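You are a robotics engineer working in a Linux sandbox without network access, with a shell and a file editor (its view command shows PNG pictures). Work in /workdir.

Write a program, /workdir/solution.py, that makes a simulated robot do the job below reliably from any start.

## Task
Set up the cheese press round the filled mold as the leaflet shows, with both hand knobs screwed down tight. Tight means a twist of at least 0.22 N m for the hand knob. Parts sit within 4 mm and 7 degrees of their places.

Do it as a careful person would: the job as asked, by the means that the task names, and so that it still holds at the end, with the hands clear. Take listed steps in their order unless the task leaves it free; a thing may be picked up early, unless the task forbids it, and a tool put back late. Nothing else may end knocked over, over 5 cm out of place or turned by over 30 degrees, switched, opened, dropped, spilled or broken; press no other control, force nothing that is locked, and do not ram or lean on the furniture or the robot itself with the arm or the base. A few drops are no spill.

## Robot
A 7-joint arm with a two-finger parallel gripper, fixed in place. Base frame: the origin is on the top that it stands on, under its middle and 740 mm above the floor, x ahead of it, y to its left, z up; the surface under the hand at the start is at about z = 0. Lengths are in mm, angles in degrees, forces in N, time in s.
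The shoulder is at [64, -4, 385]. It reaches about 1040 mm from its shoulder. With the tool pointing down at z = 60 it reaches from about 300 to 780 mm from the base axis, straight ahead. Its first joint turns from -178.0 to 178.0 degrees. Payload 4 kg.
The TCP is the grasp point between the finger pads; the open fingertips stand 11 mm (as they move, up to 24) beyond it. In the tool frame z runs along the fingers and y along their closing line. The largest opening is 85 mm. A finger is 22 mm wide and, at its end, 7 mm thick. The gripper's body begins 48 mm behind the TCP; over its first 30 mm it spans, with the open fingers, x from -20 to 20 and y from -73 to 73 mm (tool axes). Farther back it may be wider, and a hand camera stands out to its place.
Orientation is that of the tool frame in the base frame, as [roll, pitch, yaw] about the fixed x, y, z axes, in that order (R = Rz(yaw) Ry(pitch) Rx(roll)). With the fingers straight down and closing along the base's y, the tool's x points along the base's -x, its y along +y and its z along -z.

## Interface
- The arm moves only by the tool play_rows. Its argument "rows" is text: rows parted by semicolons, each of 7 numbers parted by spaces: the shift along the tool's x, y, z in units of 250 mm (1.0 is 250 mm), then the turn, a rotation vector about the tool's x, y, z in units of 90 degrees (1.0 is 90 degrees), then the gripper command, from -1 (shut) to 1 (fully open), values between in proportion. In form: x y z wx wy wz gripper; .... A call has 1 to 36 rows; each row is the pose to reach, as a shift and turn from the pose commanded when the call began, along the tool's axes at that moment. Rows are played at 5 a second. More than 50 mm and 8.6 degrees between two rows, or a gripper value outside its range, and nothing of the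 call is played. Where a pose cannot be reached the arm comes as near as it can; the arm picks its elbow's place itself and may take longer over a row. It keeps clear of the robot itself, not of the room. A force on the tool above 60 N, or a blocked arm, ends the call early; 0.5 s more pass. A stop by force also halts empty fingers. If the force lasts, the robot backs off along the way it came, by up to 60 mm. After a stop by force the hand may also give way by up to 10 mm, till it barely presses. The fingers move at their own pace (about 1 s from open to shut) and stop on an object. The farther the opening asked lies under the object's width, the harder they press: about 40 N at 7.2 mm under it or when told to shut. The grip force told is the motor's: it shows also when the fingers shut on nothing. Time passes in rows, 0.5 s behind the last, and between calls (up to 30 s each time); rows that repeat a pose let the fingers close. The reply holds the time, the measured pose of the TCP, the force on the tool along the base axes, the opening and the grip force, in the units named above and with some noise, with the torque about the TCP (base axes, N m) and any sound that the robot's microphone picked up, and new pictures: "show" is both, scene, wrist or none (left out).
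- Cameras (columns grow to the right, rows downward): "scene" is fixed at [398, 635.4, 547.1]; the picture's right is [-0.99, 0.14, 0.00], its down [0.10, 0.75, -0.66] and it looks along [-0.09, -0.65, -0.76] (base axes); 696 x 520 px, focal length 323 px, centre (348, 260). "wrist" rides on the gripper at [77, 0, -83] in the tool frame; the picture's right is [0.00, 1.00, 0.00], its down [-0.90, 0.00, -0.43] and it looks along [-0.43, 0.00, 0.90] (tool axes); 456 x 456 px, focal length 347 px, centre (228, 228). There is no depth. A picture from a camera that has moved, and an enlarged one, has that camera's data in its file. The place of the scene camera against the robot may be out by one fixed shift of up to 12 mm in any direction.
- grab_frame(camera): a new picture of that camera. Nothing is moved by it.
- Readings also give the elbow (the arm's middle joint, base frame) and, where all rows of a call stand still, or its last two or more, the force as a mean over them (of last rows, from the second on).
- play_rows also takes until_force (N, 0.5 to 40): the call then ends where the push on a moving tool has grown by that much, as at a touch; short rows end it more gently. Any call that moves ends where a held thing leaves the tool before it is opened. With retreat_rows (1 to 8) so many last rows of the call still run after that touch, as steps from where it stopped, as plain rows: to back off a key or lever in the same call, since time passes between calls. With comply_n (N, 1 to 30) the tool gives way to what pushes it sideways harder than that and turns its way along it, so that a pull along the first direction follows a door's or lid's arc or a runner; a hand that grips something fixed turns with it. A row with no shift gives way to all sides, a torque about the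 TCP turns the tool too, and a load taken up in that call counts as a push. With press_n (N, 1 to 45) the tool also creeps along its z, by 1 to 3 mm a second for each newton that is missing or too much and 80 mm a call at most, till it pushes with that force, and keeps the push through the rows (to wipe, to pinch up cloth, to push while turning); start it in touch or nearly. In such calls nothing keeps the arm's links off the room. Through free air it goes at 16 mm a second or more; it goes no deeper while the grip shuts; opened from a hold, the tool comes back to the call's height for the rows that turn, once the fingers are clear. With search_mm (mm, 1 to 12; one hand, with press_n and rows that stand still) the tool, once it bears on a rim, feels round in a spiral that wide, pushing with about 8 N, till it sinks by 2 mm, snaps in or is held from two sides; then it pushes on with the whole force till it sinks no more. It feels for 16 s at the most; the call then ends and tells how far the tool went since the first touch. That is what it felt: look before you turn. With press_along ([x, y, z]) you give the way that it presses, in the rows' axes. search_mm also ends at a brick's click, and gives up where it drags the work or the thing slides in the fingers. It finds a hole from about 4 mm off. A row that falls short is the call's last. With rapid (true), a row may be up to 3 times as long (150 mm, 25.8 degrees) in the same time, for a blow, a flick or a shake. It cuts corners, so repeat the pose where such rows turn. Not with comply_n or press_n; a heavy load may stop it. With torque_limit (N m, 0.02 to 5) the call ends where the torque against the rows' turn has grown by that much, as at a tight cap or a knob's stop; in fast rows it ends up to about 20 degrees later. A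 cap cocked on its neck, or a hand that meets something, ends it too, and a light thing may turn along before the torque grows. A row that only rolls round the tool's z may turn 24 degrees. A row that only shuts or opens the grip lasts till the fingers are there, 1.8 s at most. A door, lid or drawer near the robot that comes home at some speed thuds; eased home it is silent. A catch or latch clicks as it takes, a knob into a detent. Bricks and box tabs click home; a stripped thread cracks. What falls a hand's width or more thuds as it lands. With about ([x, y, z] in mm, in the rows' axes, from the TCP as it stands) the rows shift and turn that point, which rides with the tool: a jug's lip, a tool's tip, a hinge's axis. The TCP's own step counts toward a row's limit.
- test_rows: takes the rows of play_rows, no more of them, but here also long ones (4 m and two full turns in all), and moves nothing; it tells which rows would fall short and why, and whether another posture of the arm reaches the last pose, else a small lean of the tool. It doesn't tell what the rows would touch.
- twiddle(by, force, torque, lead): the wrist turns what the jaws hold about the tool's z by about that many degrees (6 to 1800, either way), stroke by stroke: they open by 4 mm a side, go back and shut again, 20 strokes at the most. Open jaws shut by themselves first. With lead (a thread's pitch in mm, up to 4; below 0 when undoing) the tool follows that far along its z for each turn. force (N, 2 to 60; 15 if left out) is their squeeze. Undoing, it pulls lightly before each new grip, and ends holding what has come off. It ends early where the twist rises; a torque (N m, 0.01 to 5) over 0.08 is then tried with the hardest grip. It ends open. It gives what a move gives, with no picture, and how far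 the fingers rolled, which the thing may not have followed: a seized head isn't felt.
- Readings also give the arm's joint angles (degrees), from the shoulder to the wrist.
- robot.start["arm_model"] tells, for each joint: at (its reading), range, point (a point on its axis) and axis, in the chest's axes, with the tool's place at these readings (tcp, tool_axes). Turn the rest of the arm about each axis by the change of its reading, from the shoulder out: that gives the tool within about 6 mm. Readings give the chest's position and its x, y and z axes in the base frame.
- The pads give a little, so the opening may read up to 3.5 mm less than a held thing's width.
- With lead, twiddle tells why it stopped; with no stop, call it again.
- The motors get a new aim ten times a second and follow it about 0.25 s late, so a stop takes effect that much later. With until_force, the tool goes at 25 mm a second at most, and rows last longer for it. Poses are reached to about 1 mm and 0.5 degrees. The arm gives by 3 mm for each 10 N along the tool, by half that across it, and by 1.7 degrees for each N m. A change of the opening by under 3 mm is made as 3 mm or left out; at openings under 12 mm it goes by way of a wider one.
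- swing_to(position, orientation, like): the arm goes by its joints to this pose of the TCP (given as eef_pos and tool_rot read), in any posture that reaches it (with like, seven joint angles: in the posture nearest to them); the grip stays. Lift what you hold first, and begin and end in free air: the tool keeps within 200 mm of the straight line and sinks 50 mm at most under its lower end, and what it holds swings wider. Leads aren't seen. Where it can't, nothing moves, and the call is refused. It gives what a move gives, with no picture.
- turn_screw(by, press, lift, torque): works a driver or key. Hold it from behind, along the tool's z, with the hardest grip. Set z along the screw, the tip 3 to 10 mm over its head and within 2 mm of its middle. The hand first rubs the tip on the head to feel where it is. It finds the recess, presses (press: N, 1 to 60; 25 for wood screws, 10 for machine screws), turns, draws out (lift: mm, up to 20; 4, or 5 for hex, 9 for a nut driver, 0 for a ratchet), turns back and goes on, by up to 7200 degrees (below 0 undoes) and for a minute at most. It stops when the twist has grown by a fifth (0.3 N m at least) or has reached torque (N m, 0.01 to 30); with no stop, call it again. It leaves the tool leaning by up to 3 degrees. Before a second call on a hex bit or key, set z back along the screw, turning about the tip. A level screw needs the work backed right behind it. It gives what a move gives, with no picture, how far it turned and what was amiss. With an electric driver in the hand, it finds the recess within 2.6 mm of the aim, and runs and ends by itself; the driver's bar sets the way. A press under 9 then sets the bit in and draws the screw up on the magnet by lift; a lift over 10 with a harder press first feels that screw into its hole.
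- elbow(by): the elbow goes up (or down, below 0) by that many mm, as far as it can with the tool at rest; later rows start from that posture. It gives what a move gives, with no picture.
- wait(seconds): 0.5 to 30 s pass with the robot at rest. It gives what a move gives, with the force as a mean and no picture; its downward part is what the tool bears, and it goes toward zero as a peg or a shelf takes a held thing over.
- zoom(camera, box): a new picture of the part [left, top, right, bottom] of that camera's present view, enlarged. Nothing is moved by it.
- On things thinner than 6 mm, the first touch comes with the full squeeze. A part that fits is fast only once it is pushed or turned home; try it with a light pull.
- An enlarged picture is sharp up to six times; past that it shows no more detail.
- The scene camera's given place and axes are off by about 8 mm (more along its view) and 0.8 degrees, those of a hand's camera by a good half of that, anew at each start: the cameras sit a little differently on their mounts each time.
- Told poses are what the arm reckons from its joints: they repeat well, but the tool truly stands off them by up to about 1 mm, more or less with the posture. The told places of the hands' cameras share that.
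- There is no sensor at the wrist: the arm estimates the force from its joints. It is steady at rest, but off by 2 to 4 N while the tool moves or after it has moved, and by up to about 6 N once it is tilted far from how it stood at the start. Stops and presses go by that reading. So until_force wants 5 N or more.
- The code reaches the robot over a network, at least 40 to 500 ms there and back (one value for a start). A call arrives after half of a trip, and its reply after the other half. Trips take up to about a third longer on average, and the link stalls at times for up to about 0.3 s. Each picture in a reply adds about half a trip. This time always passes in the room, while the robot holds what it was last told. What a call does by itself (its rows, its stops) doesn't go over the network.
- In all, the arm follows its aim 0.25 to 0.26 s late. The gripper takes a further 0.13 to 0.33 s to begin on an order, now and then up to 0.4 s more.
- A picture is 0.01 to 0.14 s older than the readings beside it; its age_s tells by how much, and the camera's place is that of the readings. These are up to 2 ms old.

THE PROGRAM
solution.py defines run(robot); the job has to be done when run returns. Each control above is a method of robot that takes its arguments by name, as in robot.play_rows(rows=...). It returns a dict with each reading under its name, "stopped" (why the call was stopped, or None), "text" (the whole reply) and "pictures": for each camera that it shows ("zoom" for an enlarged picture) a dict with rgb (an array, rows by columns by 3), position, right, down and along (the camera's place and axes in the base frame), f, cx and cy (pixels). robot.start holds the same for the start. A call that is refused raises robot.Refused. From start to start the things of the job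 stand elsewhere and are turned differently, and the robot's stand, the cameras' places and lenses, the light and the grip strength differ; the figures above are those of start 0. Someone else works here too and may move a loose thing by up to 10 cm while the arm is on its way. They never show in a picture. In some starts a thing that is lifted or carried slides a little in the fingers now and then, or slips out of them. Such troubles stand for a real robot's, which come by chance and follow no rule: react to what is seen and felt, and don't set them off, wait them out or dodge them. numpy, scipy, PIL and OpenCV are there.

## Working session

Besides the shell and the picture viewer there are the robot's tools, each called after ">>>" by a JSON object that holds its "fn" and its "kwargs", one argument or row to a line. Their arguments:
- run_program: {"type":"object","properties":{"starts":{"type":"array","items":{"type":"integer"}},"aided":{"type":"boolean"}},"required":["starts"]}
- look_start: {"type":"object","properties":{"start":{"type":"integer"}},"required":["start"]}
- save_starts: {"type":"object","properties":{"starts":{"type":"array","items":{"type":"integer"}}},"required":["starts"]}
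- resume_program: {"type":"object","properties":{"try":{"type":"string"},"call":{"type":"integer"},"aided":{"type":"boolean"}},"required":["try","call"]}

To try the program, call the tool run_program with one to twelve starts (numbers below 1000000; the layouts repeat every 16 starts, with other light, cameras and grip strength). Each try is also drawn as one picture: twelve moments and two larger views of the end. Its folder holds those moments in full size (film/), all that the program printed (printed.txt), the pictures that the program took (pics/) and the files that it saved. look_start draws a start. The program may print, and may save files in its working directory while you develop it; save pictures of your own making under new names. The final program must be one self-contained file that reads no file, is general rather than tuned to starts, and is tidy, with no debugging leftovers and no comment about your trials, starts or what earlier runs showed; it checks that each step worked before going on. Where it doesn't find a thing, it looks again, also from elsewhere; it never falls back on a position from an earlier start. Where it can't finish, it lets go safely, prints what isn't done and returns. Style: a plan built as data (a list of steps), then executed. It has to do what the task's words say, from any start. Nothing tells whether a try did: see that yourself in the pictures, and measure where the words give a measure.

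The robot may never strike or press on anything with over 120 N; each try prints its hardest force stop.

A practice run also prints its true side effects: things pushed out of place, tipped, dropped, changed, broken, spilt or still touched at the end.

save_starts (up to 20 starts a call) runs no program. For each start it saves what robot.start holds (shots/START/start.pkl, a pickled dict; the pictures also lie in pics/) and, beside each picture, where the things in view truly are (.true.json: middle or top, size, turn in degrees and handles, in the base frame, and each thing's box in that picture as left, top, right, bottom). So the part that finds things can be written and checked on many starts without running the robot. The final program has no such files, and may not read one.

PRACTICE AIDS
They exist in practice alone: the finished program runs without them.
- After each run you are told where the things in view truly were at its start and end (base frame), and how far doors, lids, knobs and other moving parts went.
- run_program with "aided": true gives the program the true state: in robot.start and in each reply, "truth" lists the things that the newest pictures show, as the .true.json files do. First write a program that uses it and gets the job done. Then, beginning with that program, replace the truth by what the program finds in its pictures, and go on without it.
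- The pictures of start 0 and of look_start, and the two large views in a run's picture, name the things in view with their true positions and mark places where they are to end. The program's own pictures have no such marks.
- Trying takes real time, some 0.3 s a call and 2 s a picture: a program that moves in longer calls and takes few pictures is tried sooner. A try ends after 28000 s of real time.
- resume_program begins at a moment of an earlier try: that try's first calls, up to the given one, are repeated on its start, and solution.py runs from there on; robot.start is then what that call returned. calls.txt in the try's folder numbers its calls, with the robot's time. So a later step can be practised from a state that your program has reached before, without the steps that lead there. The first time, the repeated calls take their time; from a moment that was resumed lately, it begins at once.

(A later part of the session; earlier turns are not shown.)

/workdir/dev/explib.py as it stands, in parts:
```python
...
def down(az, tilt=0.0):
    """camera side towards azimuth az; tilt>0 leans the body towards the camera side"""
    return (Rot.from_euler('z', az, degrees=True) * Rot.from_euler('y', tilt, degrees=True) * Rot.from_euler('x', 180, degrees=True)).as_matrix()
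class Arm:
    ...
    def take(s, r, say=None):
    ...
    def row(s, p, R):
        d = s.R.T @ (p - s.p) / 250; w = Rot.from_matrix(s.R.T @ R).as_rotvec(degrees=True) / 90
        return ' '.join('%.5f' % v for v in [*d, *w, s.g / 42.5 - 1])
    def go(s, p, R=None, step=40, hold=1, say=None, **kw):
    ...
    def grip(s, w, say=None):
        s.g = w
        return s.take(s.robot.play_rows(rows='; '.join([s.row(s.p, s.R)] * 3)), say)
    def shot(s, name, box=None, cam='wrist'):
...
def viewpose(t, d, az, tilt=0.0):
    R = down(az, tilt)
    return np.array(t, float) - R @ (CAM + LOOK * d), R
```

```bash
cd /workdir; cat > dev/mont.py <<'EOF'
import sys
from PIL import Image
cols=int(sys.argv[1]); fs=sys.argv[2:]
ims=[Image.open(f).convert('RGB') for f in fs]
w=max(i.width for i in ims); h=max(i.height for i in ims)
m=Image.new('RGB',(w*cols,h*((len(ims)+cols-1)//cols)))
for k,i in enumerate(ims): m.paste(i,((k%cols)*w,(k//cols)*h))
m.save('/tmp/a.png')
EOF
cd runs/004_start4; head -22 printed.txt | cut -c1-230; python3 ../../dev/mont.py 4 x_panz.png x_moldz.png x_follz.png x_pushz.png x_collarz.png x_springz.png x_knobz.png x_basez1.png
```

```text
up t 1.2 p [499.5  -0.1 330.3] rot [-180.0, 0.2, 179.9] F [0.5, 0.9, -0.2] T [-0.24, -0.23, 0.18] w 85.2 ff 0.1 q [-41.6, 40.6, -72.2, 92.5, 39.7, 76.5, 143.6] stop None
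     ["joints allow a turn about the tool's z of: [360.0, -60.0]"]
view0 t 2.7 p [411.   -8.6 327.4] rot [-180.0, 0.2, 179.9] F [1.2, 2.1, 0.4] T [-0.55, -0.09, 0.25] w 85.2 ff 0.1 q [-55.9, 32.8, -80.9, 108.3, 34.8, 69.6, 143.1] stop None
     ["joints allow a turn about the tool's z of: [360.0, -70.0]"]
view1 t 5.4 p [549.3  -7.4 342.5] rot [180.0, -25.4, -180.0] F [-1.1, 0.9, 0.8] T [0.02, -0.19, 0.07] w 85.2 ff 0.0 q [-19.6, 58.2, -60.1, 49.4, 37.5, 114.7, 156.2] stop None
     ["joints allow a turn about the tool's z of: [360.0, -20.0]"]
view2 t 8.4 p [481.4  28.6 341.2] rot [-179.9, -9.9, 135.1] F [1.1, 0.9, -0.4] T [-0.17, 0.02, 0.14] w 85.2 ff 0.0 q [-37.1, 37.1, -61.4, 87.8, 23.5, 78.2, 109.2] stop None
     ["joints allow a turn about the tool's z of: [320.0, -100.0]"]
view3 t 12.5 p [442.4 -83.5 326.5] rot [179.7, 0.3, -135.0] F [0.4, 1.5, 0.9] T [-0.29, -0.15, 0.04] w 85.2 ff 0.1 q [-58.3, 63.0, -106.4, 101.4, 59.7, 98.7, 175.4] stop None
     ["joints allow a turn about the tool's z of: [360.0, -10.0]"]
view4 t 14.5 p [464.9 -65.1 333.1] rot [-179.1, -5.0, -125.0] F [-0.1, 0.4, 0.3] T [-0.06, -0.24, -0.17] w 85.2 ff 0.1 q [-44.7, 72.7, -115.9, 96.2, 68.8, 117.5, 175.3] stop None
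     ['out of reach, approached as far as the arm can: row 2 (row 2: joint 6, 7 at its end (1 is at the shoulder); short by 6.0 mm and 2.0 degrees)', "joints allow a turn about the tool's z of: [360.0, 0.0]"]
view5 t 16.2 p [465.1 -64.4 331.9] rot [-179.1, -5.0, -124.6] F [-0.2, 0.6, 0.4] T [-0.03, -0.41, -0.05] w 85.2 ff 0.0 q [-44.5, 72.7, -115.8, 96.3, 69.0, 117.4, 175.6] stop None
     ['out of reach, approached as far as the arm can: row 1 (row 1: joint 6, 7 at its end (1 is at the shoulder); short by 9.0 mm and 7.0 degrees)', "joints allow a turn about the tool's z of: [360.0, 0.0]"]
view6 t 17.9 p [464.4 -63.9 331.8] rot [-179.1, -5.0, -124.6] F [0.0, 0.2, 0.3] T [-0.11, -0.38, 0.0] w 85.2 ff 0.1 q [-44.5, 72.7, -115.8, 96.5, 68.8, 117.3, 175.4] stop None
     ['out of reach, approached as far as the arm can: row 1 (row 1: joint 6, 7 at its end (1 is at the shoulder); short by 4.0 mm and 7.0 degrees)', "joints allow a turn about the tool's z of: [360.0, 0.0]"]
back t 22.2 p [500.3   0.4 330.3] rot [179.7, -0.2, 180.0] F [0.1, 0.9, 0.0] T [-0.22, -0.09, -0.04] w 85.2 ff 0.0 q [-42.8, 58.7, -96.6, 91.9, 58.0, 94.5, 127.6] stop None
     ["joints allow a turn about the tool's z of: [350.0, -60.0]"]
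pan t 27.4 p [363.7 143.6 164.7] rot [-180.0, -10.0, -154.7] F [0.5, 1.1, 1.3] T [-0.15, -0.12, 0.0] w 85.2 ff 0.0 q [-19.4, 69.6, -84.0, 114.6, 64.2, 80.4, 115.0] stop None
     ["joints allow a turn about the tool's z of: [360.0, -70.0]"]
mold t 33.8 p [622.9 147.2 214.9] rot [179.9, -10.1, -165.5] F [0.5, 1.5, -0.4] T [-0.33, -0.1, 0.12] w 85.2 ff 0.1 q [-7.7, 72.9, -77.3, 54.7, 63.5, 98.5, 149.1] stop None
     ["joints allow a turn about the tool's z of: [360.0, -30.0]"]
```

View /tmp/a.png

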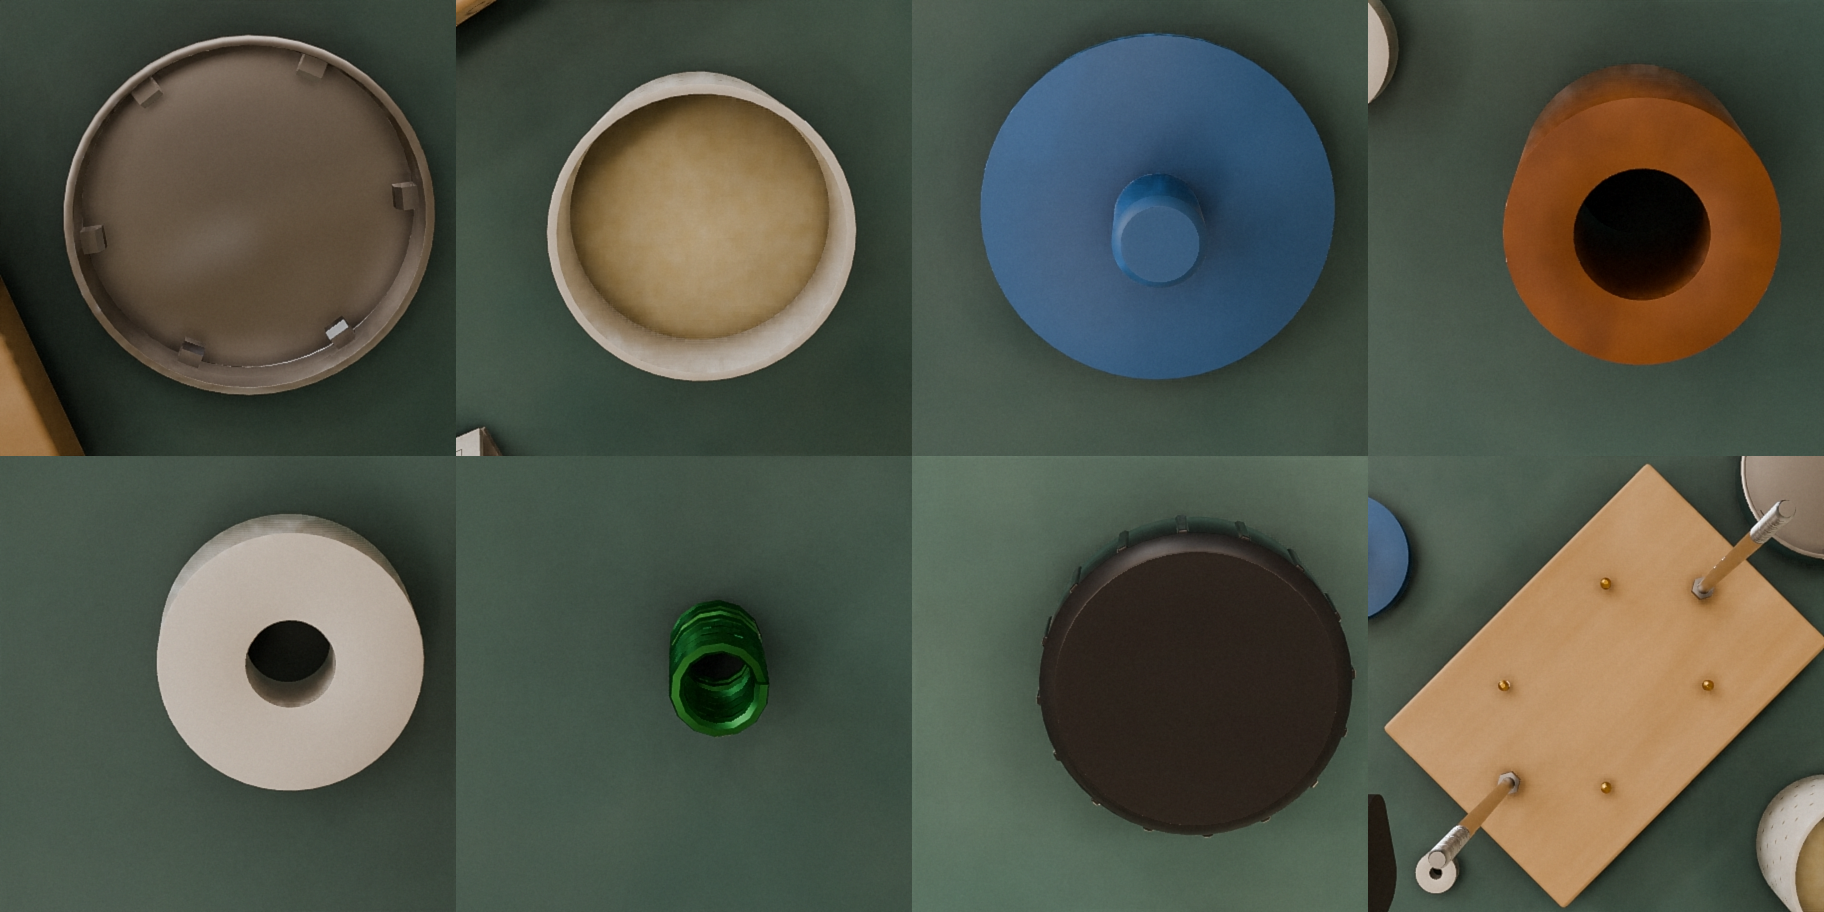

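View /workdir/runs/004_start4/x_grip.png

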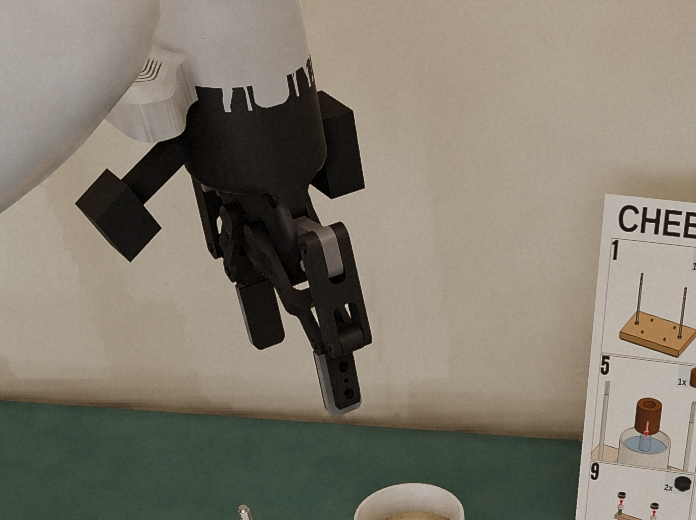

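>>> {"fn": "save_starts", "kwargs": {
  "starts": [16,17,18,19,20,21,22,23,24,25,26,27,28,29,30,31]
}}

```text
shots/16: start.pkl, pics/000_scene.true.json, pics/000_wrist.true.json
shots/17: start.pkl, pics/000_scene.true.json, pics/000_wrist.true.json
shots/18: start.pkl, pics/000_scene.true.json, pics/000_wrist.true.json
shots/19: start.pkl, pics/000_scene.true.json, pics/000_wrist.true.json
shots/20: start.pkl, pics/000_scene.true.json, pics/000_wrist.true.json
shots/21: start.pkl, pics/000_scene.true.json, pics/000_wrist.true.json
shots/22: start.pkl, pics/000_scene.true.json, pics/000_wrist.true.json
shots/23: start.pkl, pics/000_scene.true.json, pics/000_wrist.true.json
shots/24: start.pkl, pics/000_scene.true.json, pics/000_wrist.true.json
shots/25: start.pkl, pics/000_scene.true.json, pics/000_wrist.true.json
shots/26: start.pkl, pics/000_scene.true.json, pics/000_wrist.true.json
shots/27: start.pkl, pics/000_scene.true.json, pics/000_wrist.true.json
shots/28: start.pkl, pics/000_scene.true.json, pics/000_wrist.true.json
shots/29: start.pkl, pics/000_scene.true.json, pics/000_wrist.true.json
shots/30: start.pkl, pics/000_scene.true.json, pics/000_wrist.true.json
shots/31: start.pkl, pics/000_scene.true.json, pics/000_wrist.true.json
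```

```bash
cd /workdir; cat > dev/ortho.py <<'EOF'
import pickle, json, numpy as np, cv2
from PIL import Image
np.set_printoptions(precision=0, suppress=True, linewidth=200)
tiles=[]
for i in range(16):
    T={}
    for j in (i,i+16):
        T[j]=json.load(open(f'shots/{j}/pics/000_scene.true.json'))['things']+json.load(open(f'shots/{j}/pics/000_wrist.true.json'))['things']
    s=pickle.load(open(f'shots/{i}/start.pkl','rb')); s2=pickle.load(open(f'shots/{i+16}/start.pkl','rb'))
    b=[t for t in T[i]+T[i+16] if t['name']=='cheese press base']
    print(i, s['eef_pos'], s2['eef_pos'], np.array(s['joint angles']), s['pictures']['scene']['position'], s2['pictures']['scene']['position'], T[i][0]['centre'], T[i+16][0]['centre'], b[0]['centre'] if b else None, [int(np.hypot(t['centre'][0]-60,t['centre'][1])) for t in T[i][:11]])
    if not b: continue
    c=np.array(b[0]['centre']); a=np.radians(b[0]['yaw'])
    u,v=np.meshgrid(np.arange(-900,900,4.),np.arange(600,-700,-4.))
    P=np.stack([c[0]+u*np.cos(a)-v*np.sin(a),c[1]+u*np.sin(a)+v*np.cos(a),0*u],-1)
    p=s['pictures']['scene']; d=P-p['position']; z=d@p['along']
    mx=np.where(z>1,p['cx']+p['f']*(d@p['right'])/z,-9).astype('f4'); my=(p['cy']+p['f']*(d@p['down'])/z).astype('f4')
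    im=cv2.remap(p['rgb'],mx,my,cv2.INTER_LINEAR)
    for k in range(-800,900,200): im[:,(k+900)//4]=im[:,(k+900)//4]//2+100
    for k in range(-600,600,200): im[(600-k)//4]=im[(600-k)//4]//2+100
    cv2.putText(im,str(i),(5,20),0,0.7,(255,255,0),2)
    tiles.append(im)
while len(tiles)<16: tiles.append(tiles[0]*0)
Image.fromarray(np.vstack([np.hstack(tiles[k*4:k*4+4]) for k in range(4)])).save('/tmp/a.png')
EOF
python3 dev/ortho.py
```

```text
0 [384.9, 345.0, 339.8] [140.1, 524.9, 264.0] [ 41.  26.  -8.  86.   4.  69. 130.] [398. 635. 547.] [396. 490. 704.] [130.0, 309.0, 10.0] [131.0, 309.0, 10.0] [372.0, 360.0, 108.0] [316, 400, 430, 642, 774, 707, 609, 491, 604, 583, 584]
1 [389.0, 385.3, 340.9] [489.3, 162.8, 360.0] [ 54.  30.   7.  79.  -4.  72. 134.] [ 61. 646. 704.] [395. 494. 703.] [169.0, 586.0, 10.0] [169.0, 586.0, 10.0] [360.0, 428.0, 108.0] [596, 691, 303, 242, 449, 505, 358, 542, 339, 702, 779]
2 [353.9, 364.5, 290.2] [133.4, 431.7, 252.8] [ 46.  28.  -8.  92.   4.  60. 125.] [ 401. -481.  551.] [ 408. -633.  552.] [91.0, 406.0, 10.0] [91.0, 406.0, 10.0] [305.0, 204.0, 108.0] [407, 644, 309, 202, 469, 143, 490, 482, 639, 501, 599]
3 [428.0, 249.5, 278.3] [325.1, -435.3, 322.7] [ 20.  28. -20.  98.  11.  57. 136.] [ 221. -485.  547.] [405. 488. 706.] [229.0, 255.0, 10.0] [229.0, 255.0, 10.0] [360.0, 28.0, 108.0] [305, 527, 257, 297, 482, 436, 281, 520, 349, 422, 479]
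4 [534.5, -9.0, 262.8] [453.5, 126.6, 338.3] [-38.  48. -66.  92.  46.  71. 142.] [ 227. -641.  705.] [ 232. -485.  552.] [370.0, 146.0, 10.0] [370.0, 146.0, 10.0] [518.0, -8.0, 108.0] [342, 590, 414, 560, 750, 875, 536, 665, 601, 370, 287]
5 [515.5, -171.2, 350.2] [460.1, 173.3, 289.0] [   5.   30.   41.   83.  -20.   74. -142.] [ 397. -633.  549.] [ 217. -488.  705.] [214.0, 275.0, 10.0] [214.0, 275.0, 10.0] [360.0, 28.0, 108.0] [315, 525, 253, 335, 510, 384, 438, 381, 477, 522, 556]
6 [559.9, 17.8, 333.1] [352.2, 414.1, 295.9] [-32.  45. -67.  80.  41.  81. 146.] [ 220. -631.  552.] [ 229. -634.  551.] [332.0, 558.0, 10.0] [332.0, 558.0, 10.0] [360.0, 328.0, 108.0] [620, 825, 273, 158, 335, 376, 380, 417, 286, 633, 734]
7 [434.0, 290.5, 320.4] [538.1, -187.7, 310.1] [ 30.  27. -12.  88.   6.  66. 137.] [ 400. -482.  550.] [228. 638. 707.] [127.0, 385.0, 10.0] [127.0, 385.0, 10.0] [412.0, 98.0, 108.0] [390, 525, 381, 685, 624, 553, 515, 501, 730, 410, 502]
8 [432.9, 373.8, 287.7] [518.7, 162.0, 321.7] [ 45.  35.   1.  80.  -0.  65. 136.] [ 58. 492. 705.] [221. 484. 548.] [169.0, 229.0, 10.0] [169.0, 229.0, 10.0] [376.0, 62.0, 108.0] [253, 486, 502, 486, 659, 381, 417, 228, 537, 310, 420]
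9 [499.2, 157.3, 309.9] [549.7, 10.1, 337.7] [ -7.  33. -42.  90.  23.  67. 140.] [220. 635. 547.] [226. 637. 707.] [166.0, 364.0, 10.0] [166.0, 364.0, 10.0] [341.0, 168.0, 108.0] [379, 595, 326, 160, 641, 446, 525, 513, 553, 420, 487]
10 [523.5, -146.7, 257.0] [282.8, -336.1, 273.0] [   8.   36.   41.   93.  -26.   61. -139.] [ 222. -640.  544.] [  59. -641.  545.] [172.0, -306.0, 10.0] [172.0, -306.0, 10.0] [360.0, -222.0, 108.0] [325, 546, 492, 669, 699, 553, 496, 593, 562, 256, 312]
11 [487.1, -241.8, 349.0] [543.6, -11.9, 288.7] [ -14.   28.   25.   82.  -12.   72. -140.] [219. 629. 717.] [  62. -491.  547.] [766.0, -122.0, 10.0] [766.0, -122.0, 10.0] [528.0, -260.0, 108.0] [716, 693, 246, 485, 467, 444, 330, 428, 249, 910, 870]
12 [534.8, -193.2, 287.7] [334.0, 428.4, 322.0] [  -2.   36.   35.   84.  -21.   66. -140.] [394. 488. 546.] [ 56. 494. 544.] [55.0, 340.0, 10.0] [55.0, 340.0, 10.0] [305.0, 204.0, 108.0] [340, 512, 455, 333, 628, 607, 444, 551, 333, 467, 537]
13 [494.8, 136.6, 336.7] [501.3, 224.2, 311.8] [-14.  32. -50.  89.  25.  71. 140.] [223. 634. 709.] [ 229. -488.  707.] [504.0, 423.0, 10.0] [504.0, 423.0, 10.0] [557.0, 190.0, 108.0] [613, 686, 296, 112, 350, 228, 248, 539, 473, 961, 721]
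14 [172.2, 388.6, 297.3] [372.0, 239.5, 334.5] [ 68.  20.  -8. 104.   3.  56. 103.] [399. 495. 702.] [226. 500. 702.] [227.0, 532.0, 10.0] [227.0, 532.0, 10.0] [422.0, 310.0, 108.0] [557, 608, 419, 712, 714, 603, 606, 824, 628, 237, 380]
15 [421.3, 195.2, 319.6] [357.3, 266.2, 351.6] [  3.  23. -35.  99.  15.  62. 137.] [215. 637. 546.] [218. 496. 542.] [52.0, 295.0, 10.0] [52.0, 295.0, 10.0] [305.0, 204.0, 108.0] [295, 590, 297, 112, 386, 381, 453, 566, 473, 502, 392]
```

View /tmp/a.png

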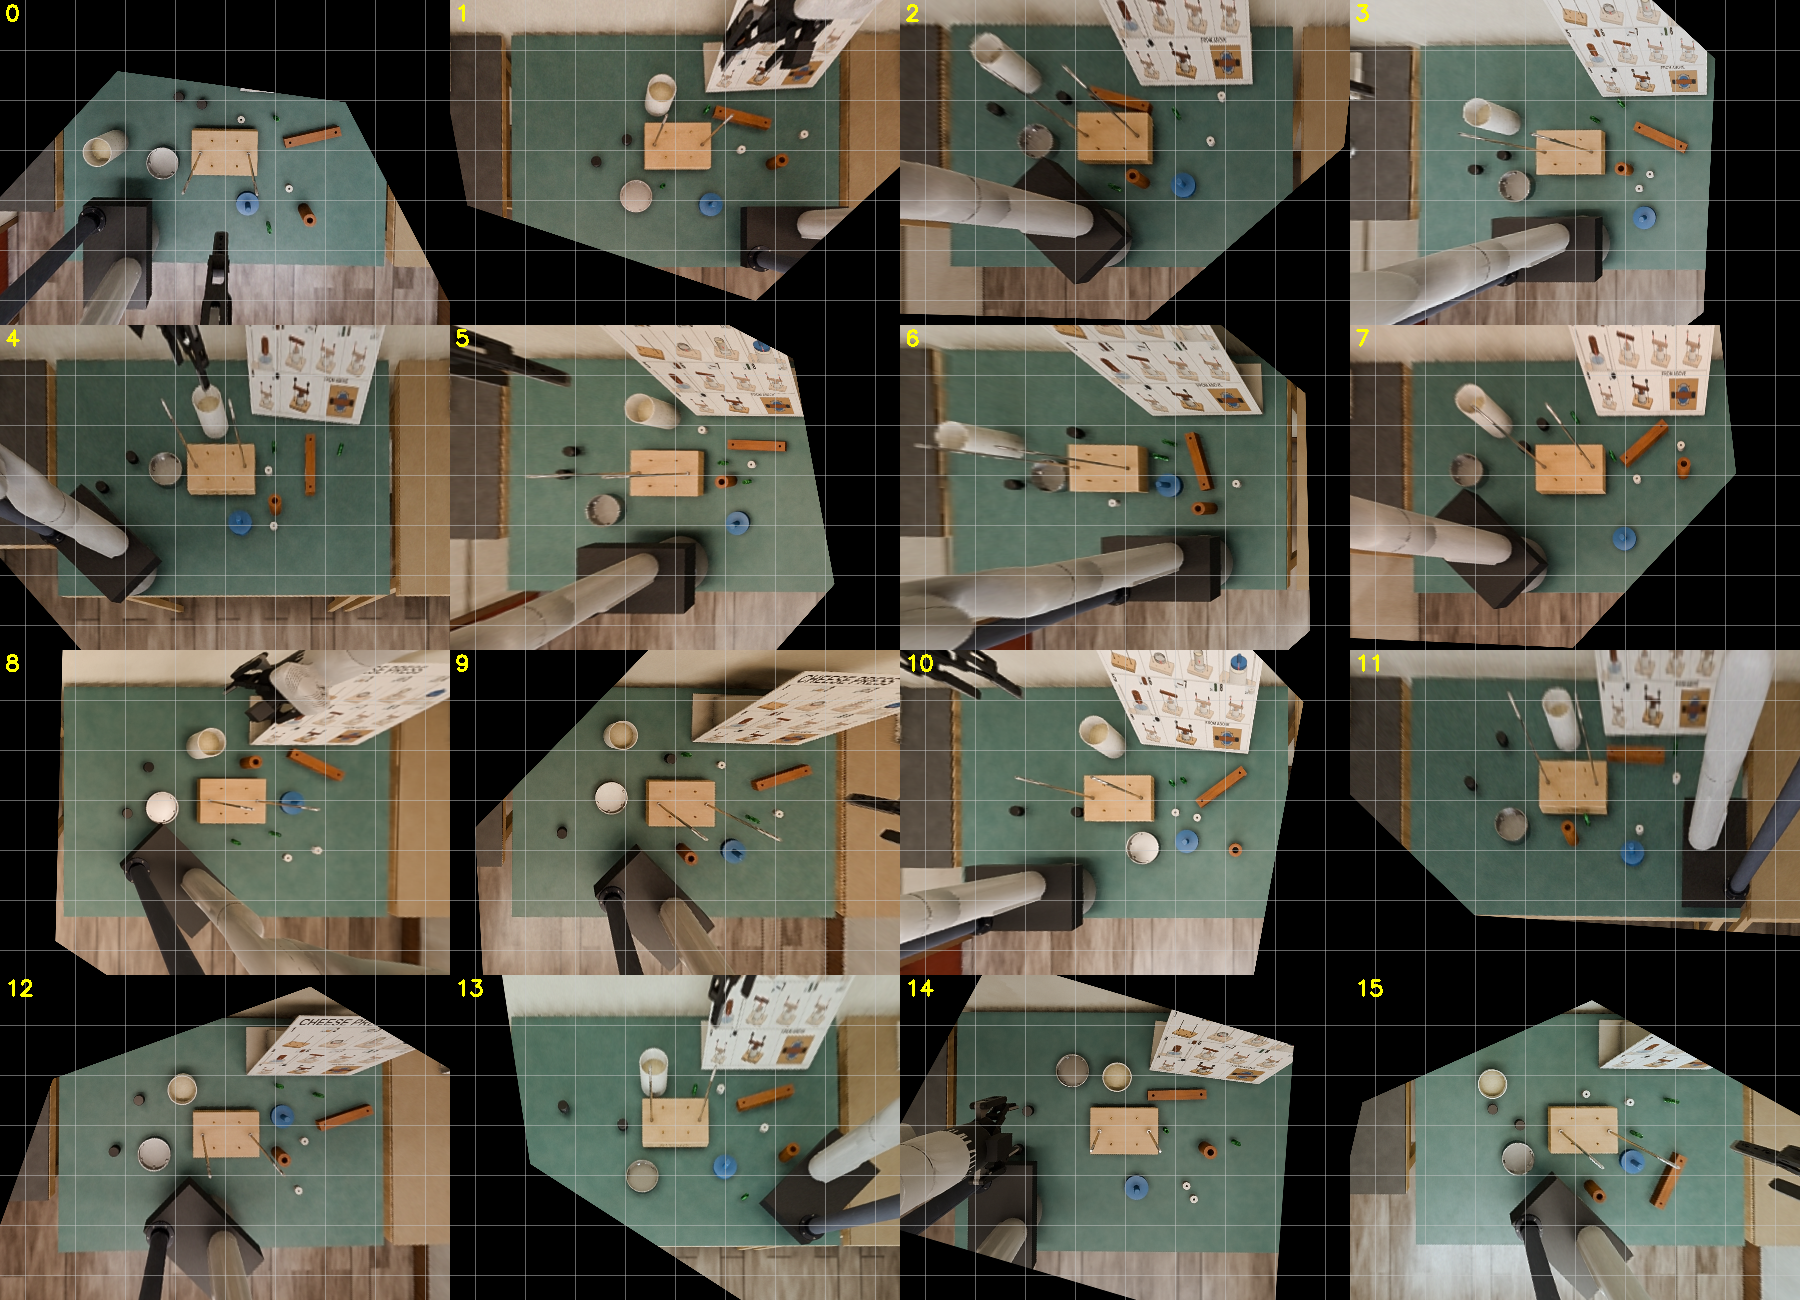

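```bash
cd /workdir; cat > dev/stand.py <<'EOF'
import pickle, numpy as np
np.set_printoptions(precision=0, suppress=True, linewidth=200)
def cam(i): return pickle.load(open(f'shots/{i}/start.pkl','rb'))['pictures']['scene']
def ray(i,u,v):
    p=cam(i); d=p['along']+p['right']*(u-p['cx'])/p['f']+p['down']*(v-p['cy'])/p['f']; return p['position'],d/np.linalg.norm(d)
def tri(*o):
    A=np.zeros((3,3));b=np.zeros(3)
    for x in o:
        c,d=ray(*x); M=np.eye(3)-np.outer(d,d); A+=M;b+=M@c
    return np.linalg.solve(A,b)
def onz(x,z):
    c,d=ray(*x); return c+d*(z-c[2])/d[2]
print('front-left', tri((0,459,238),(3,300,186),(9,391,258),(12,405,235)))
print('front-right', tri((0,414,149),(3,290,275),(9,382,182),(12,347,159)))
print('back-left', tri((0,562,230),(9,479,259),(12,475,209)))
print('back-right', tri((3,189,278),(2,84,352),(6,198,325)))
print('mast foot', tri((0,536,215),(9,460,246),(12,455,203),(6,246,248),(11,459,442)))
print('mast up', [onz((11,512,145),z) for z in (800,850,900,950,1000)])
for i,uv in [(0,(655,0)),(9,(565,0)),(12,(540,0)),(6,(214,0)),(11,(512,145))]:
    c,d=ray(i,*uv); t=((np.array([-15,195])-c[:2])@d[:2])/(d[:2]@d[:2]); print(i,c+d*t)
# shelf in layout 11, wall at y=-720
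for uv in [(300,135),(300,131),(412,165)]:
    c,d=ray(11,*uv); print('shelf',[c+d*(y-c[1])/d[1] for y in (-720,-620,-520)])
EOF
python3 dev/stand.py
cd dev; cat > e2.py <<'EOF'
def run(robot):
    a = Arm(robot)
    S = robot.start['pictures']['scene']
    def px(c, P):
        d = np.array(P) - c['position']; return np.array([c['cx'] + c['f'] * (d @ c['right']) / (d @ c['along']), c['cy'] + c['f'] * (d @ c['down']) / (d @ c['along'])])
    def swing(p, R, like=None, say=None):
        kw = dict(like=like) if like else {}
        return a.take(robot.swing_to(position=[float(v) for v in p], orientation=[float(v) for v in Rot.from_matrix(R).as_euler('xyz', degrees=True)], **kw), say)
    swing([430, 150, 330], down(0), [20, 30, 0, 90, 0, 60, 0], 'sw')
    for az in (0, -90):
        a.go([430, 150, 330], down(az), say='rot')
        u = px(S, [430, 150, 440]); a.shot('side%d' % az, [u[0] - 120, max(0, u[1] - 90), u[0] + 120, u[1] + 90], 'scene')
    a.grip(0, 'shut'); a.shot('sideshut', [u[0] - 120, max(0, u[1] - 90), u[0] + 120, u[1] + 90], 'scene'); a.shot('shut'); a.grip(85)
    B = np.array([372, 360, 22.]); k = 0
    a.go([400, 300, 330], down(45), say='to')
    for az, tilt, d in [(45, 0, 400), (135, -10, 400), (180, -20, 400), (90, -25, 400), (0, -10, 400), (-45, 0, 400), (-100, -20, 400)]:
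        p, R = viewpose(B, d, az, tilt)
        a.go(p, R, say='view%d' % k); a.shot('basez%d' % k, [78, 78, 378, 378]); k += 1
    T = B + [90, 0, 195]
    for az in (-90, 0, 90):
        a.go(T + [0, 0, 25], down(az), say='rod'); c = a.shot('rod%d' % az); u = px(c, T)
        a.shot('rodz%d' % az, [u[0] - 57, u[1] - 70, u[0] + 57, u[1] + 44])
    print(robot.test_rows(rows=a.row(np.array([-65, 380, 300.]), down(100)))['text'])
    print(robot.test_rows(rows=a.row(np.array([100, 450, 300.]), down(90)) + ';' + a.row(np.array([-65, 380, 300.]), down(100)) + ';' + a.row(np.array([-65, 380, 60.]), down(100))))
    a.go([100, 450, 300.], down(90), say='mast1'); a.go([-65, 380, 300.], down(100), say='mast2'); a.go([-65, 380, 150.], down(100), say='mast3'); a.shot('mast', None, 'scene')
    a.go([-65, 380, 300.], down(100), say='mast2'); a.go([100, 450, 300.], down(90), say='mast1'); a.go([430, 150, 330], down(0), say='home')
EOF
cat explib.py e2.py > ../solution.py
```

```text
front-left [114. 207.  94.]
front-right [ 113. -128.  101.]
back-left [-94. 216. 102.]
back-right [ -74. -137.  119.]
mast foot [-65. 171. 102.]
mast up [array([-731., -889.,  800.]), array([-1300., -1799.,   850.]), array([-1869., -2709.,   900.]), array([-2439., -3619.,   950.]), array([-3008., -4529.,  1000.])]
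0 [-27. 207. 460.]
9 [-30. 204. 533.]
12 [-12. 191. 486.]
6 [-48. 184. 627.]
11 [-42. 212. 740.]
shelf [array([ 342., -720.,  828.]), array([ 333., -620.,  820.]), array([ 324., -520.,  811.])]
shelf [array([ 341., -720.,  844.]), array([ 332., -620.,  834.]), array([ 323., -520.,  825.])]
shelf [array([-163., -720.,  704.]), array([-135., -620.,  705.]), array([-107., -520.,  706.])]
```

>>> {"fn": "run_program", "kwargs": {
  "starts": [0]
}}

```text
start 0: the program ran to its end; ended at 66 s after 42 calls; force stops 0; side effects: none; picture: runs/006_start0/film.png
truly, at the start (base frame, mm): whey pan middle [130.0, 309.0, 10.0], turned 7.0 degrees; filled cheese mold middle [-65.0, 380.0, 39.0], turned -105.0 degrees; follower middle [464.0, 148.0, 19.0], turned 159.0 degrees; pusher block middle [691.0, 122.0, 23.0], turned -43.0 degrees; pressure bar middle [712.0, 418.0, 9.0], turned -166.0 degrees; press spring middle [569.0, 491.0, 17.0], turned 154.0 degrees; thrust collar middle [435.0, 481.0, 6.0], turned -13.0 degrees; press spring middle [548.0, 62.0, 17.0], turned -52.0 degrees; thrust collar middle [627.0, 211.0, 6.0], turned -150.0 degrees; hand knob middle [193.0, 568.0, 12.0], turned -84.0 degrees; hand knob middle [282.0, 541.0, 12.0], turned 31.0 degrees; cheese press base middle [372.0, 360.0, 108.0], turned 0.0 degrees
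truly, at the end (base frame, mm): whey pan middle [130.0, 309.0, 10.0], turned 7.0 degrees; filled cheese mold middle [-65.0, 380.0, 39.0], turned -105.0 degrees; follower middle [464.0, 148.0, 19.0], turned 159.0 degrees; pusher block middle [691.0, 122.0, 23.0], turned -43.0 degrees; pressure bar middle [712.0, 418.0, 9.0], turned -166.0 degrees; press spring middle [569.0, 491.0, 17.0], turned 154.0 degrees; thrust collar middle [435.0, 481.0, 6.0], turned -13.0 degrees; press spring middle [548.0, 62.0, 17.0], turned -52.0 degrees; thrust collar middle [627.0, 211.0, 6.0], turned -150.0 degrees; hand knob middle [193.0, 568.0, 12.0], turned -84.0 degrees; hand knob middle [282.0, 541.0, 12.0], turned 31.0 degrees; cheese press base middle [372.0, 360.0, 108.0], turned 0.0 degrees

view6 t 42.3 p [373.  366.3 315.9] rot [180.0, -20.1, -100.2] F [0.4, 0.8, -1.0] T [-0.08, -0.07, -0.06] w 85.1 ff 0.1 q [69.9, 43.0, 31.1, 67.5, -8.8, 90.8, -142.2] stop None
     ["joints allow a turn about the tool's z of: [70.0, -360.0]"]
rod t 44.0 p [462.2 360.2 242.1] rot [179.9, 0.3, -89.8] F [-0.1, 0.8, -0.3] T [0.04, -0.09, 0.06] w 85.1 ff 0.0 q [55.7, 40.8, 24.9, 81.3, -18.5, 61.9, -117.2] stop None
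     ["joints allow a turn about the tool's z of: [80.0, -350.0]"]
rod t 47.7 p [462.2 359.7 241.9] rot [179.8, 0.2, 0.1] F [0.1, 0.7, -0.1] T [-0.13, -0.15, 0.13] w 85.1 ff 0.0 q [42.7, 39.6, 1.8, 80.4, -1.3, 60.2, -40.6] stop None
     ["joints allow a turn about the tool's z of: [170.0, -260.0]"]
rod t 51.4 p [461.4 360.7 242.3] rot [179.8, -0.1, 89.8] F [0.2, 0.6, -1.7] T [-0.07, -0.17, 0.0] w 85.1 ff 0.1 q [29.8, 41.5, -21.3, 80.2, 16.1, 61.1, 35.8] stop None
     ["joints allow a turn about the tool's z of: [260.0, -170.0]"]
every row is in reach
{'stopped': None, 'text': 'every row is in reach', 'every row is in reach': '', 'pictures': {}}
mast1 t 54.9 p [100.2 449.2 300.4] rot [-179.9, -0.2, 90.3] F [1.2, 1.0, -1.1] T [-0.2, -0.01, -0.01] w 85.1 ff 0.0 q [66.9, 27.6, -26.2, 94.2, 13.4, 61.2, -6.7] stop None
     ["joints allow a turn about the tool's z of: [130.0, -230.0]"]
mast2 t 56.8 p [-65.2 380.3 300.3] rot [179.7, 0.1, 99.9] F [0.8, 1.5, -0.5] T [-0.2, 0.02, 0.01] w 85.1 ff 0.0 q [81.2, 23.7, -37.0, 103.1, 16.7, 58.9, -24.9] stop None
     ["joints allow a turn about the tool's z of: [0.0, -250.0]"]
mast3 t 58.4 p [-65.5 380.1 149.4] rot [-179.7, 0.1, 99.7] F [-0.5, 0.7, -1.5] T [-0.1, -0.1, 0.08] w 85.1 ff 0.1 q [89.3, 38.4, -26.6, 113.8, 28.9, 34.5, -35.6] stop None
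     ["joints allow a turn about the tool's z of: [60.0, -250.0]"]
mast2 t 60.4 p [-65.2 379.2 300.2] rot [-179.8, -0.1, 100.2] F [1.3, 1.0, 0.0] T [-0.15, 0.16, -0.03] w 85.1 ff 0.1 q [80.6, 23.4, -37.3, 103.6, 16.3, 58.3, -24.1] stop None
     ["joints allow a turn about the tool's z of: [0.0, -250.0]"]
mast1 t 62.3 p [100.9 450.2 300.3] rot [-180.0, 0.0, 90.1] F [0.4, 0.7, -1.0] T [-0.16, -0.04, 0.0] w 85.1 ff 0.1 q [63.7, 28.8, -31.4, 93.7, 16.5, 62.1, -9.6] stop None
     ["joints allow a turn about the tool's z of: [150.0, -230.0]"]
home t 65.5 p [428.1 148.9 331.8] rot [180.0, -0.2, -0.2] F [0.2, 0.6, -0.4] T [-0.01, 0.03, -0.1] w 85.1 ff 0.0 q [19.9, 16.5, -2.6, 101.5, 0.9, 61.9, -22.9] stop None
     ["joints allow a turn about the tool's z of: [220.0, -260.0]"]
```

```bash
cd /workdir/runs/006_start0; grep -v joints printed.txt | head -11 | cut -c1-200; cat > ../../dev/side.py <<'EOF'
import pickle, numpy as np, cv2
from PIL import Image
S={s['name']:s for s in pickle.load(open('shots.pkl','rb'))}
out=[]
for n,ax in [('side0',0),('side-90',1),('sideshut',1)]:
    p=S[n]; u,v=np.meshgrid(np.arange(-130,130,.5),np.arange(-260,40,.5))
    L=np.zeros(u.shape+(3,)); L[...,ax]=u; L[...,2]=v
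    d=L@p['R'].T+p['p']-p['position']; z=d@p['along']
    im=cv2.remap(p['rgb'],(p['cx']+p['f']*(d@p['right'])/z).astype('f4'),(p['cy']+p['f']*(d@p['down'])/z).astype('f4'),cv2.INTER_LINEAR)
    im=(255*(im/255.)**.6).astype('u1')
    for k in range(-120,130,20): im[:,(k+130)*2]=(255,0,0) if k%100==0 else im[:,(k+130)*2]//2+(0,100,100)
    for k in range(-260,40,20): im[(k+260)*2]=(255,0,0) if k%100==0 else im[(k+260)*2]//2+(0,100,100)
    out.append(im)
Image.fromarray(np.hstack(out)).save('/tmp/b.png')
EOF
python3 ../../dev/side.py; python3 ../../dev/mont.py 4 x_rod0.png x_rodz-90.png x_rodz0.png x_rodz90.png x_shut.png x_basez0.png x_basez2.png x_basez4.png
```

```text
sw t 8.2 p [429.4 149.9 330.2] rot [179.8, 0.0, 0.0] F [1.0, 0.6, -0.6] T [-0.16, 0.08, 0.0] w 85.1 ff 0.0 q [30.5, 16.7, 10.9, 101.6, -3.3, 62.1, -18.5] stop None
rot t 9.2 p [430.5 150.4 330. ] rot [-179.7, -0.1, 0.0] F [1.1, 0.9, -0.8] T [-0.28, 0.08, -0.03] w 85.1 ff 0.1 q [30.1, 16.7, 10.8, 101.6, -3.8, 61.8, -17.9] stop None
rot t 12.8 p [429.4 149.4 329.8] rot [180.0, 0.0, -90.0] F [0.9, 0.9, -0.1] T [0.05, -0.04, 0.02] w 85.1 ff 0.0 q [42.7, 17.5, 27.2, 102.1, -8.9, 62.5, -102.4] stop None
shut t 15.8 p [429.5 149.4 329.8] rot [180.0, 0.0, -89.9] F [0.8, 0.9, -0.1] T [0.05, -0.05, 0.01] w 0.0 ff 31.7 q [42.6, 17.5, 27.2, 102.1, -8.9, 62.5, -102.3] stop None
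to t 23.1 p [401.3 300.6 330.1] rot [180.0, 0.2, 44.9] F [0.8, 1.2, 0.3] T [-0.23, -0.13, 0.15] w 85.1 ff 0.0 q [37.3, 24.0, -5.8, 90.5, 2.6, 65.8, 1.3] stop None
view0 t 24.7 p [437.7 426.8 299.6] rot [179.8, -0.1, 44.9] F [0.4, 1.6, -0.5] T [-0.26, -0.3, -0.08] w 85.1 ff 0.0 q [46.4, 40.3, -4.1, 67.9, 3.0, 71.9, -5.5] stop None
view1 t 28.2 p [341.2 391.1 312.4] rot [-179.8, -10.3, 135.0] F [1.1, 1.5, -0.6] T [-0.01, -0.01, 0.05] w 85.1 ff 0.0 q [26.3, 32.0, -33.7, 87.9, 7.8, 63.1, 76.0] stop None
view2 t 30.4 p [378.1 360.  315.4] rot [179.9, -19.8, -179.9] F [0.1, -0.3, 0.7] T [0.04, -0.2, 0.03] w 85.1 ff 0.0 q [18.4, 45.7, -44.9, 70.9, 13.9, 85.2, 121.1] stop None
view3 t 33.9 p [372.6 328.2 314.5] rot [-179.8, -24.9, 90.0] F [0.8, 0.1, -0.2] T [0.0, 0.17, 0.0] w 85.1 ff 0.1 q [7.6, 20.1, -31.7, 110.0, -15.5, 38.8, 64.6] stop None
view4 t 37.4 p [416.4 359.8 311.8] rot [-179.8, -10.2, -0.2] F [-0.3, 0.5, -0.2] T [0.05, -0.27, 0.04] w 85.1 ff 0.2 q [54.7, 26.7, 7.4, 90.7, 5.0, 56.0, -51.0] stop None
view5 t 39.6 p [438.5 293.6 300.5] rot [179.9, -0.3, -44.9] F [0.2, 0.6, -0.6] T [-0.1, -0.11, -0.09] w 85.1 ff 0.0 q [48.1, 28.7, 15.8, 89.4, -8.1, 63.1, -75.5] stop None
```

View /tmp/a.png

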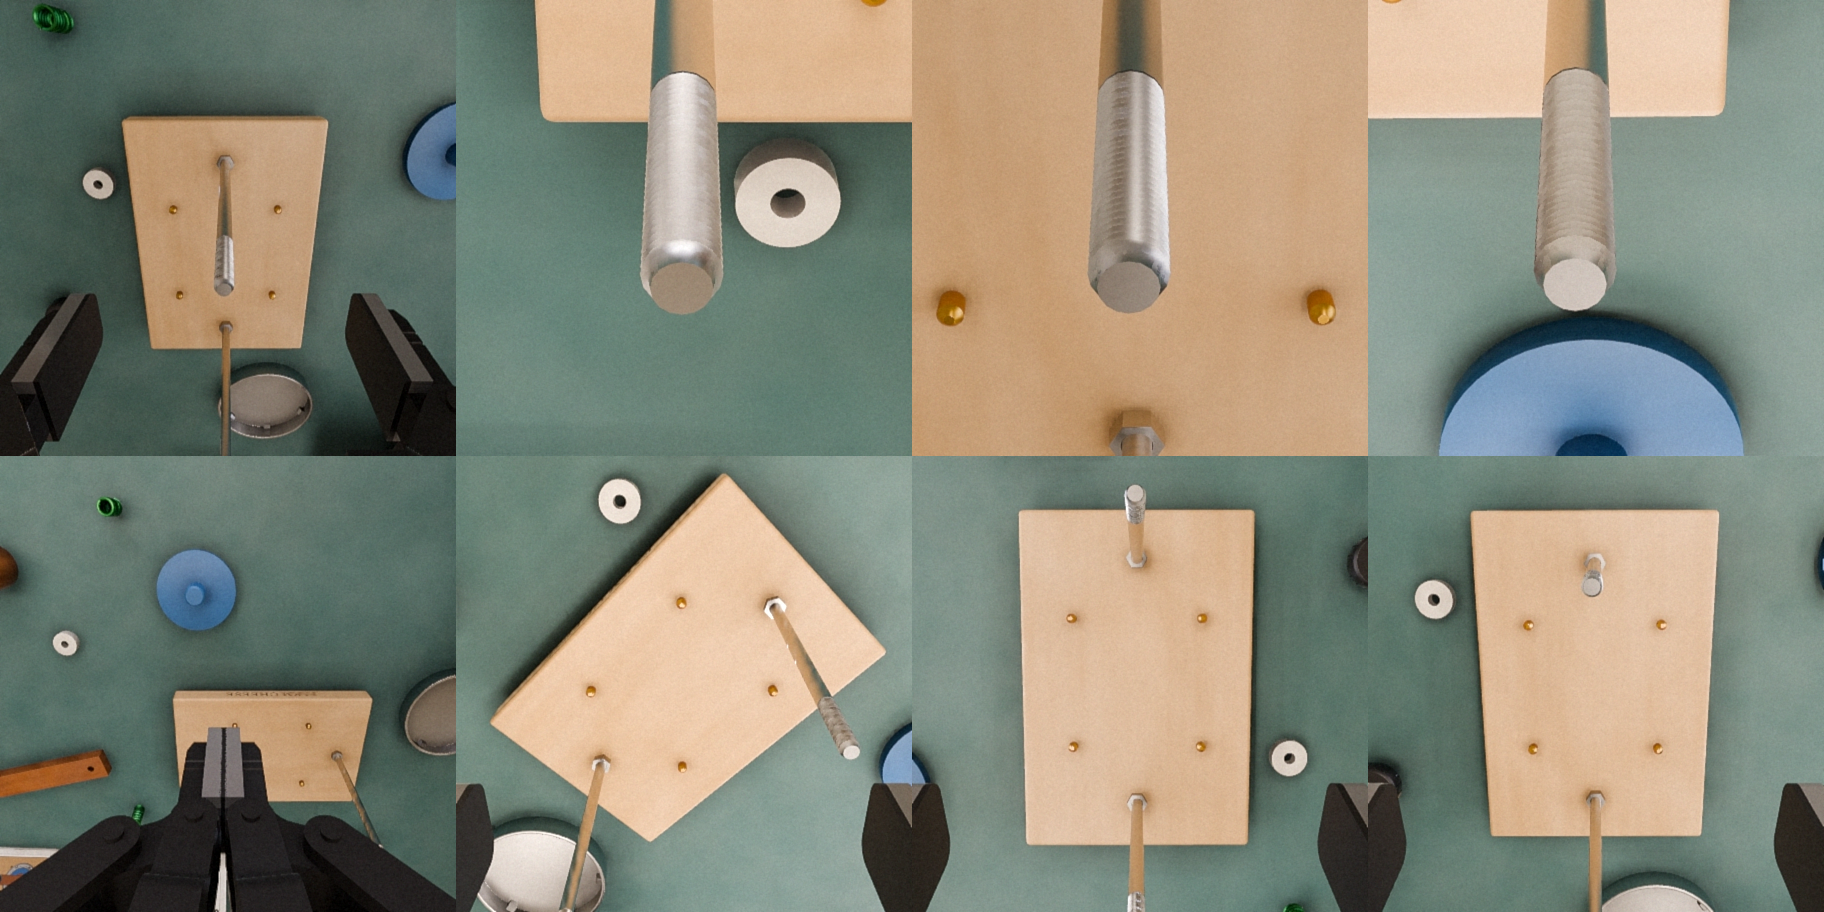

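View /tmp/b.png

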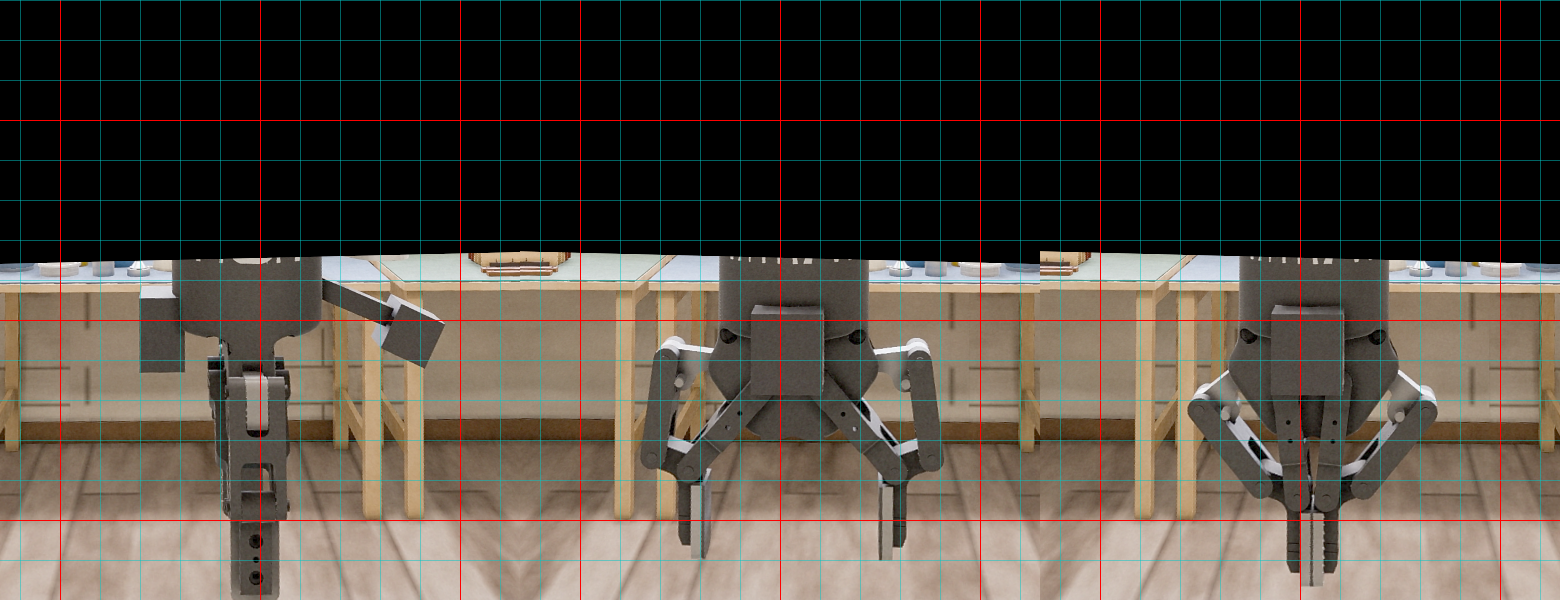

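```bash
cd /workdir; cat > dev/col.py <<'EOF'
import pickle, json, numpy as np, cv2
from collections import defaultdict
np.set_printoptions(precision=2, suppress=True, linewidth=200)
D=defaultdict(list)
for i in range(32):
    s=pickle.load(open(f'shots/{i}/start.pkl','rb'))
    for cam in ('scene','wrist'):
        rgb=cv2.GaussianBlur(s['pictures'][cam]['rgb'].astype('f4'),(0,0),0.8)+4
        L=np.log(rgb); F=np.stack([L[...,0]-L[...,1],L[...,2]-L[...,1],L[...,1]],-1)
        g=(F[...,0]<-0.1)&(F[...,1]<0.05)&(F[...,1]>-0.35)
        t=np.median(F[g],0); D[cam,'table'].append(t)
        D[cam,'tablespread_lo'].append(np.percentile(F[g],2,0)-t);D[cam,'tablespread_hi'].append(np.percentile(F[g],98,0)-t)
        for th in json.load(open(f'shots/{i}/pics/000_{cam}.true.json'))['things']:
            l,tp,r,b=th['box']; w,h=r-l,b-tp
            if l<=0 or tp<=0 or r>=rgb.shape[1]-1 or b>=rgb.shape[0]-1 or (cam=='wrist' and b>280): continue
            P=(F[tp+h//5:b-h//5,l+w//5:r-w//5]-t).reshape(-1,3)
            P=P[np.hypot(P[:,0],P[:,1])>0.12]
            if len(P)>5: D[cam,th['name']].append(np.median(P,0))
for k in sorted(D):
    a=np.array(D[k]); print(k,len(a),np.percentile(a,3,0),np.median(a,0),np.percentile(a,97,0))
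EOF
python3 dev/col.py
```

```text
Traceback (most recent call last):
  File "/workdir/dev/col.py", line 14, in <module>
    l,tp,r,b=th['box']; w,h=r-l,b-tp
             ~~^^^^^^^
KeyError: 'box'
```

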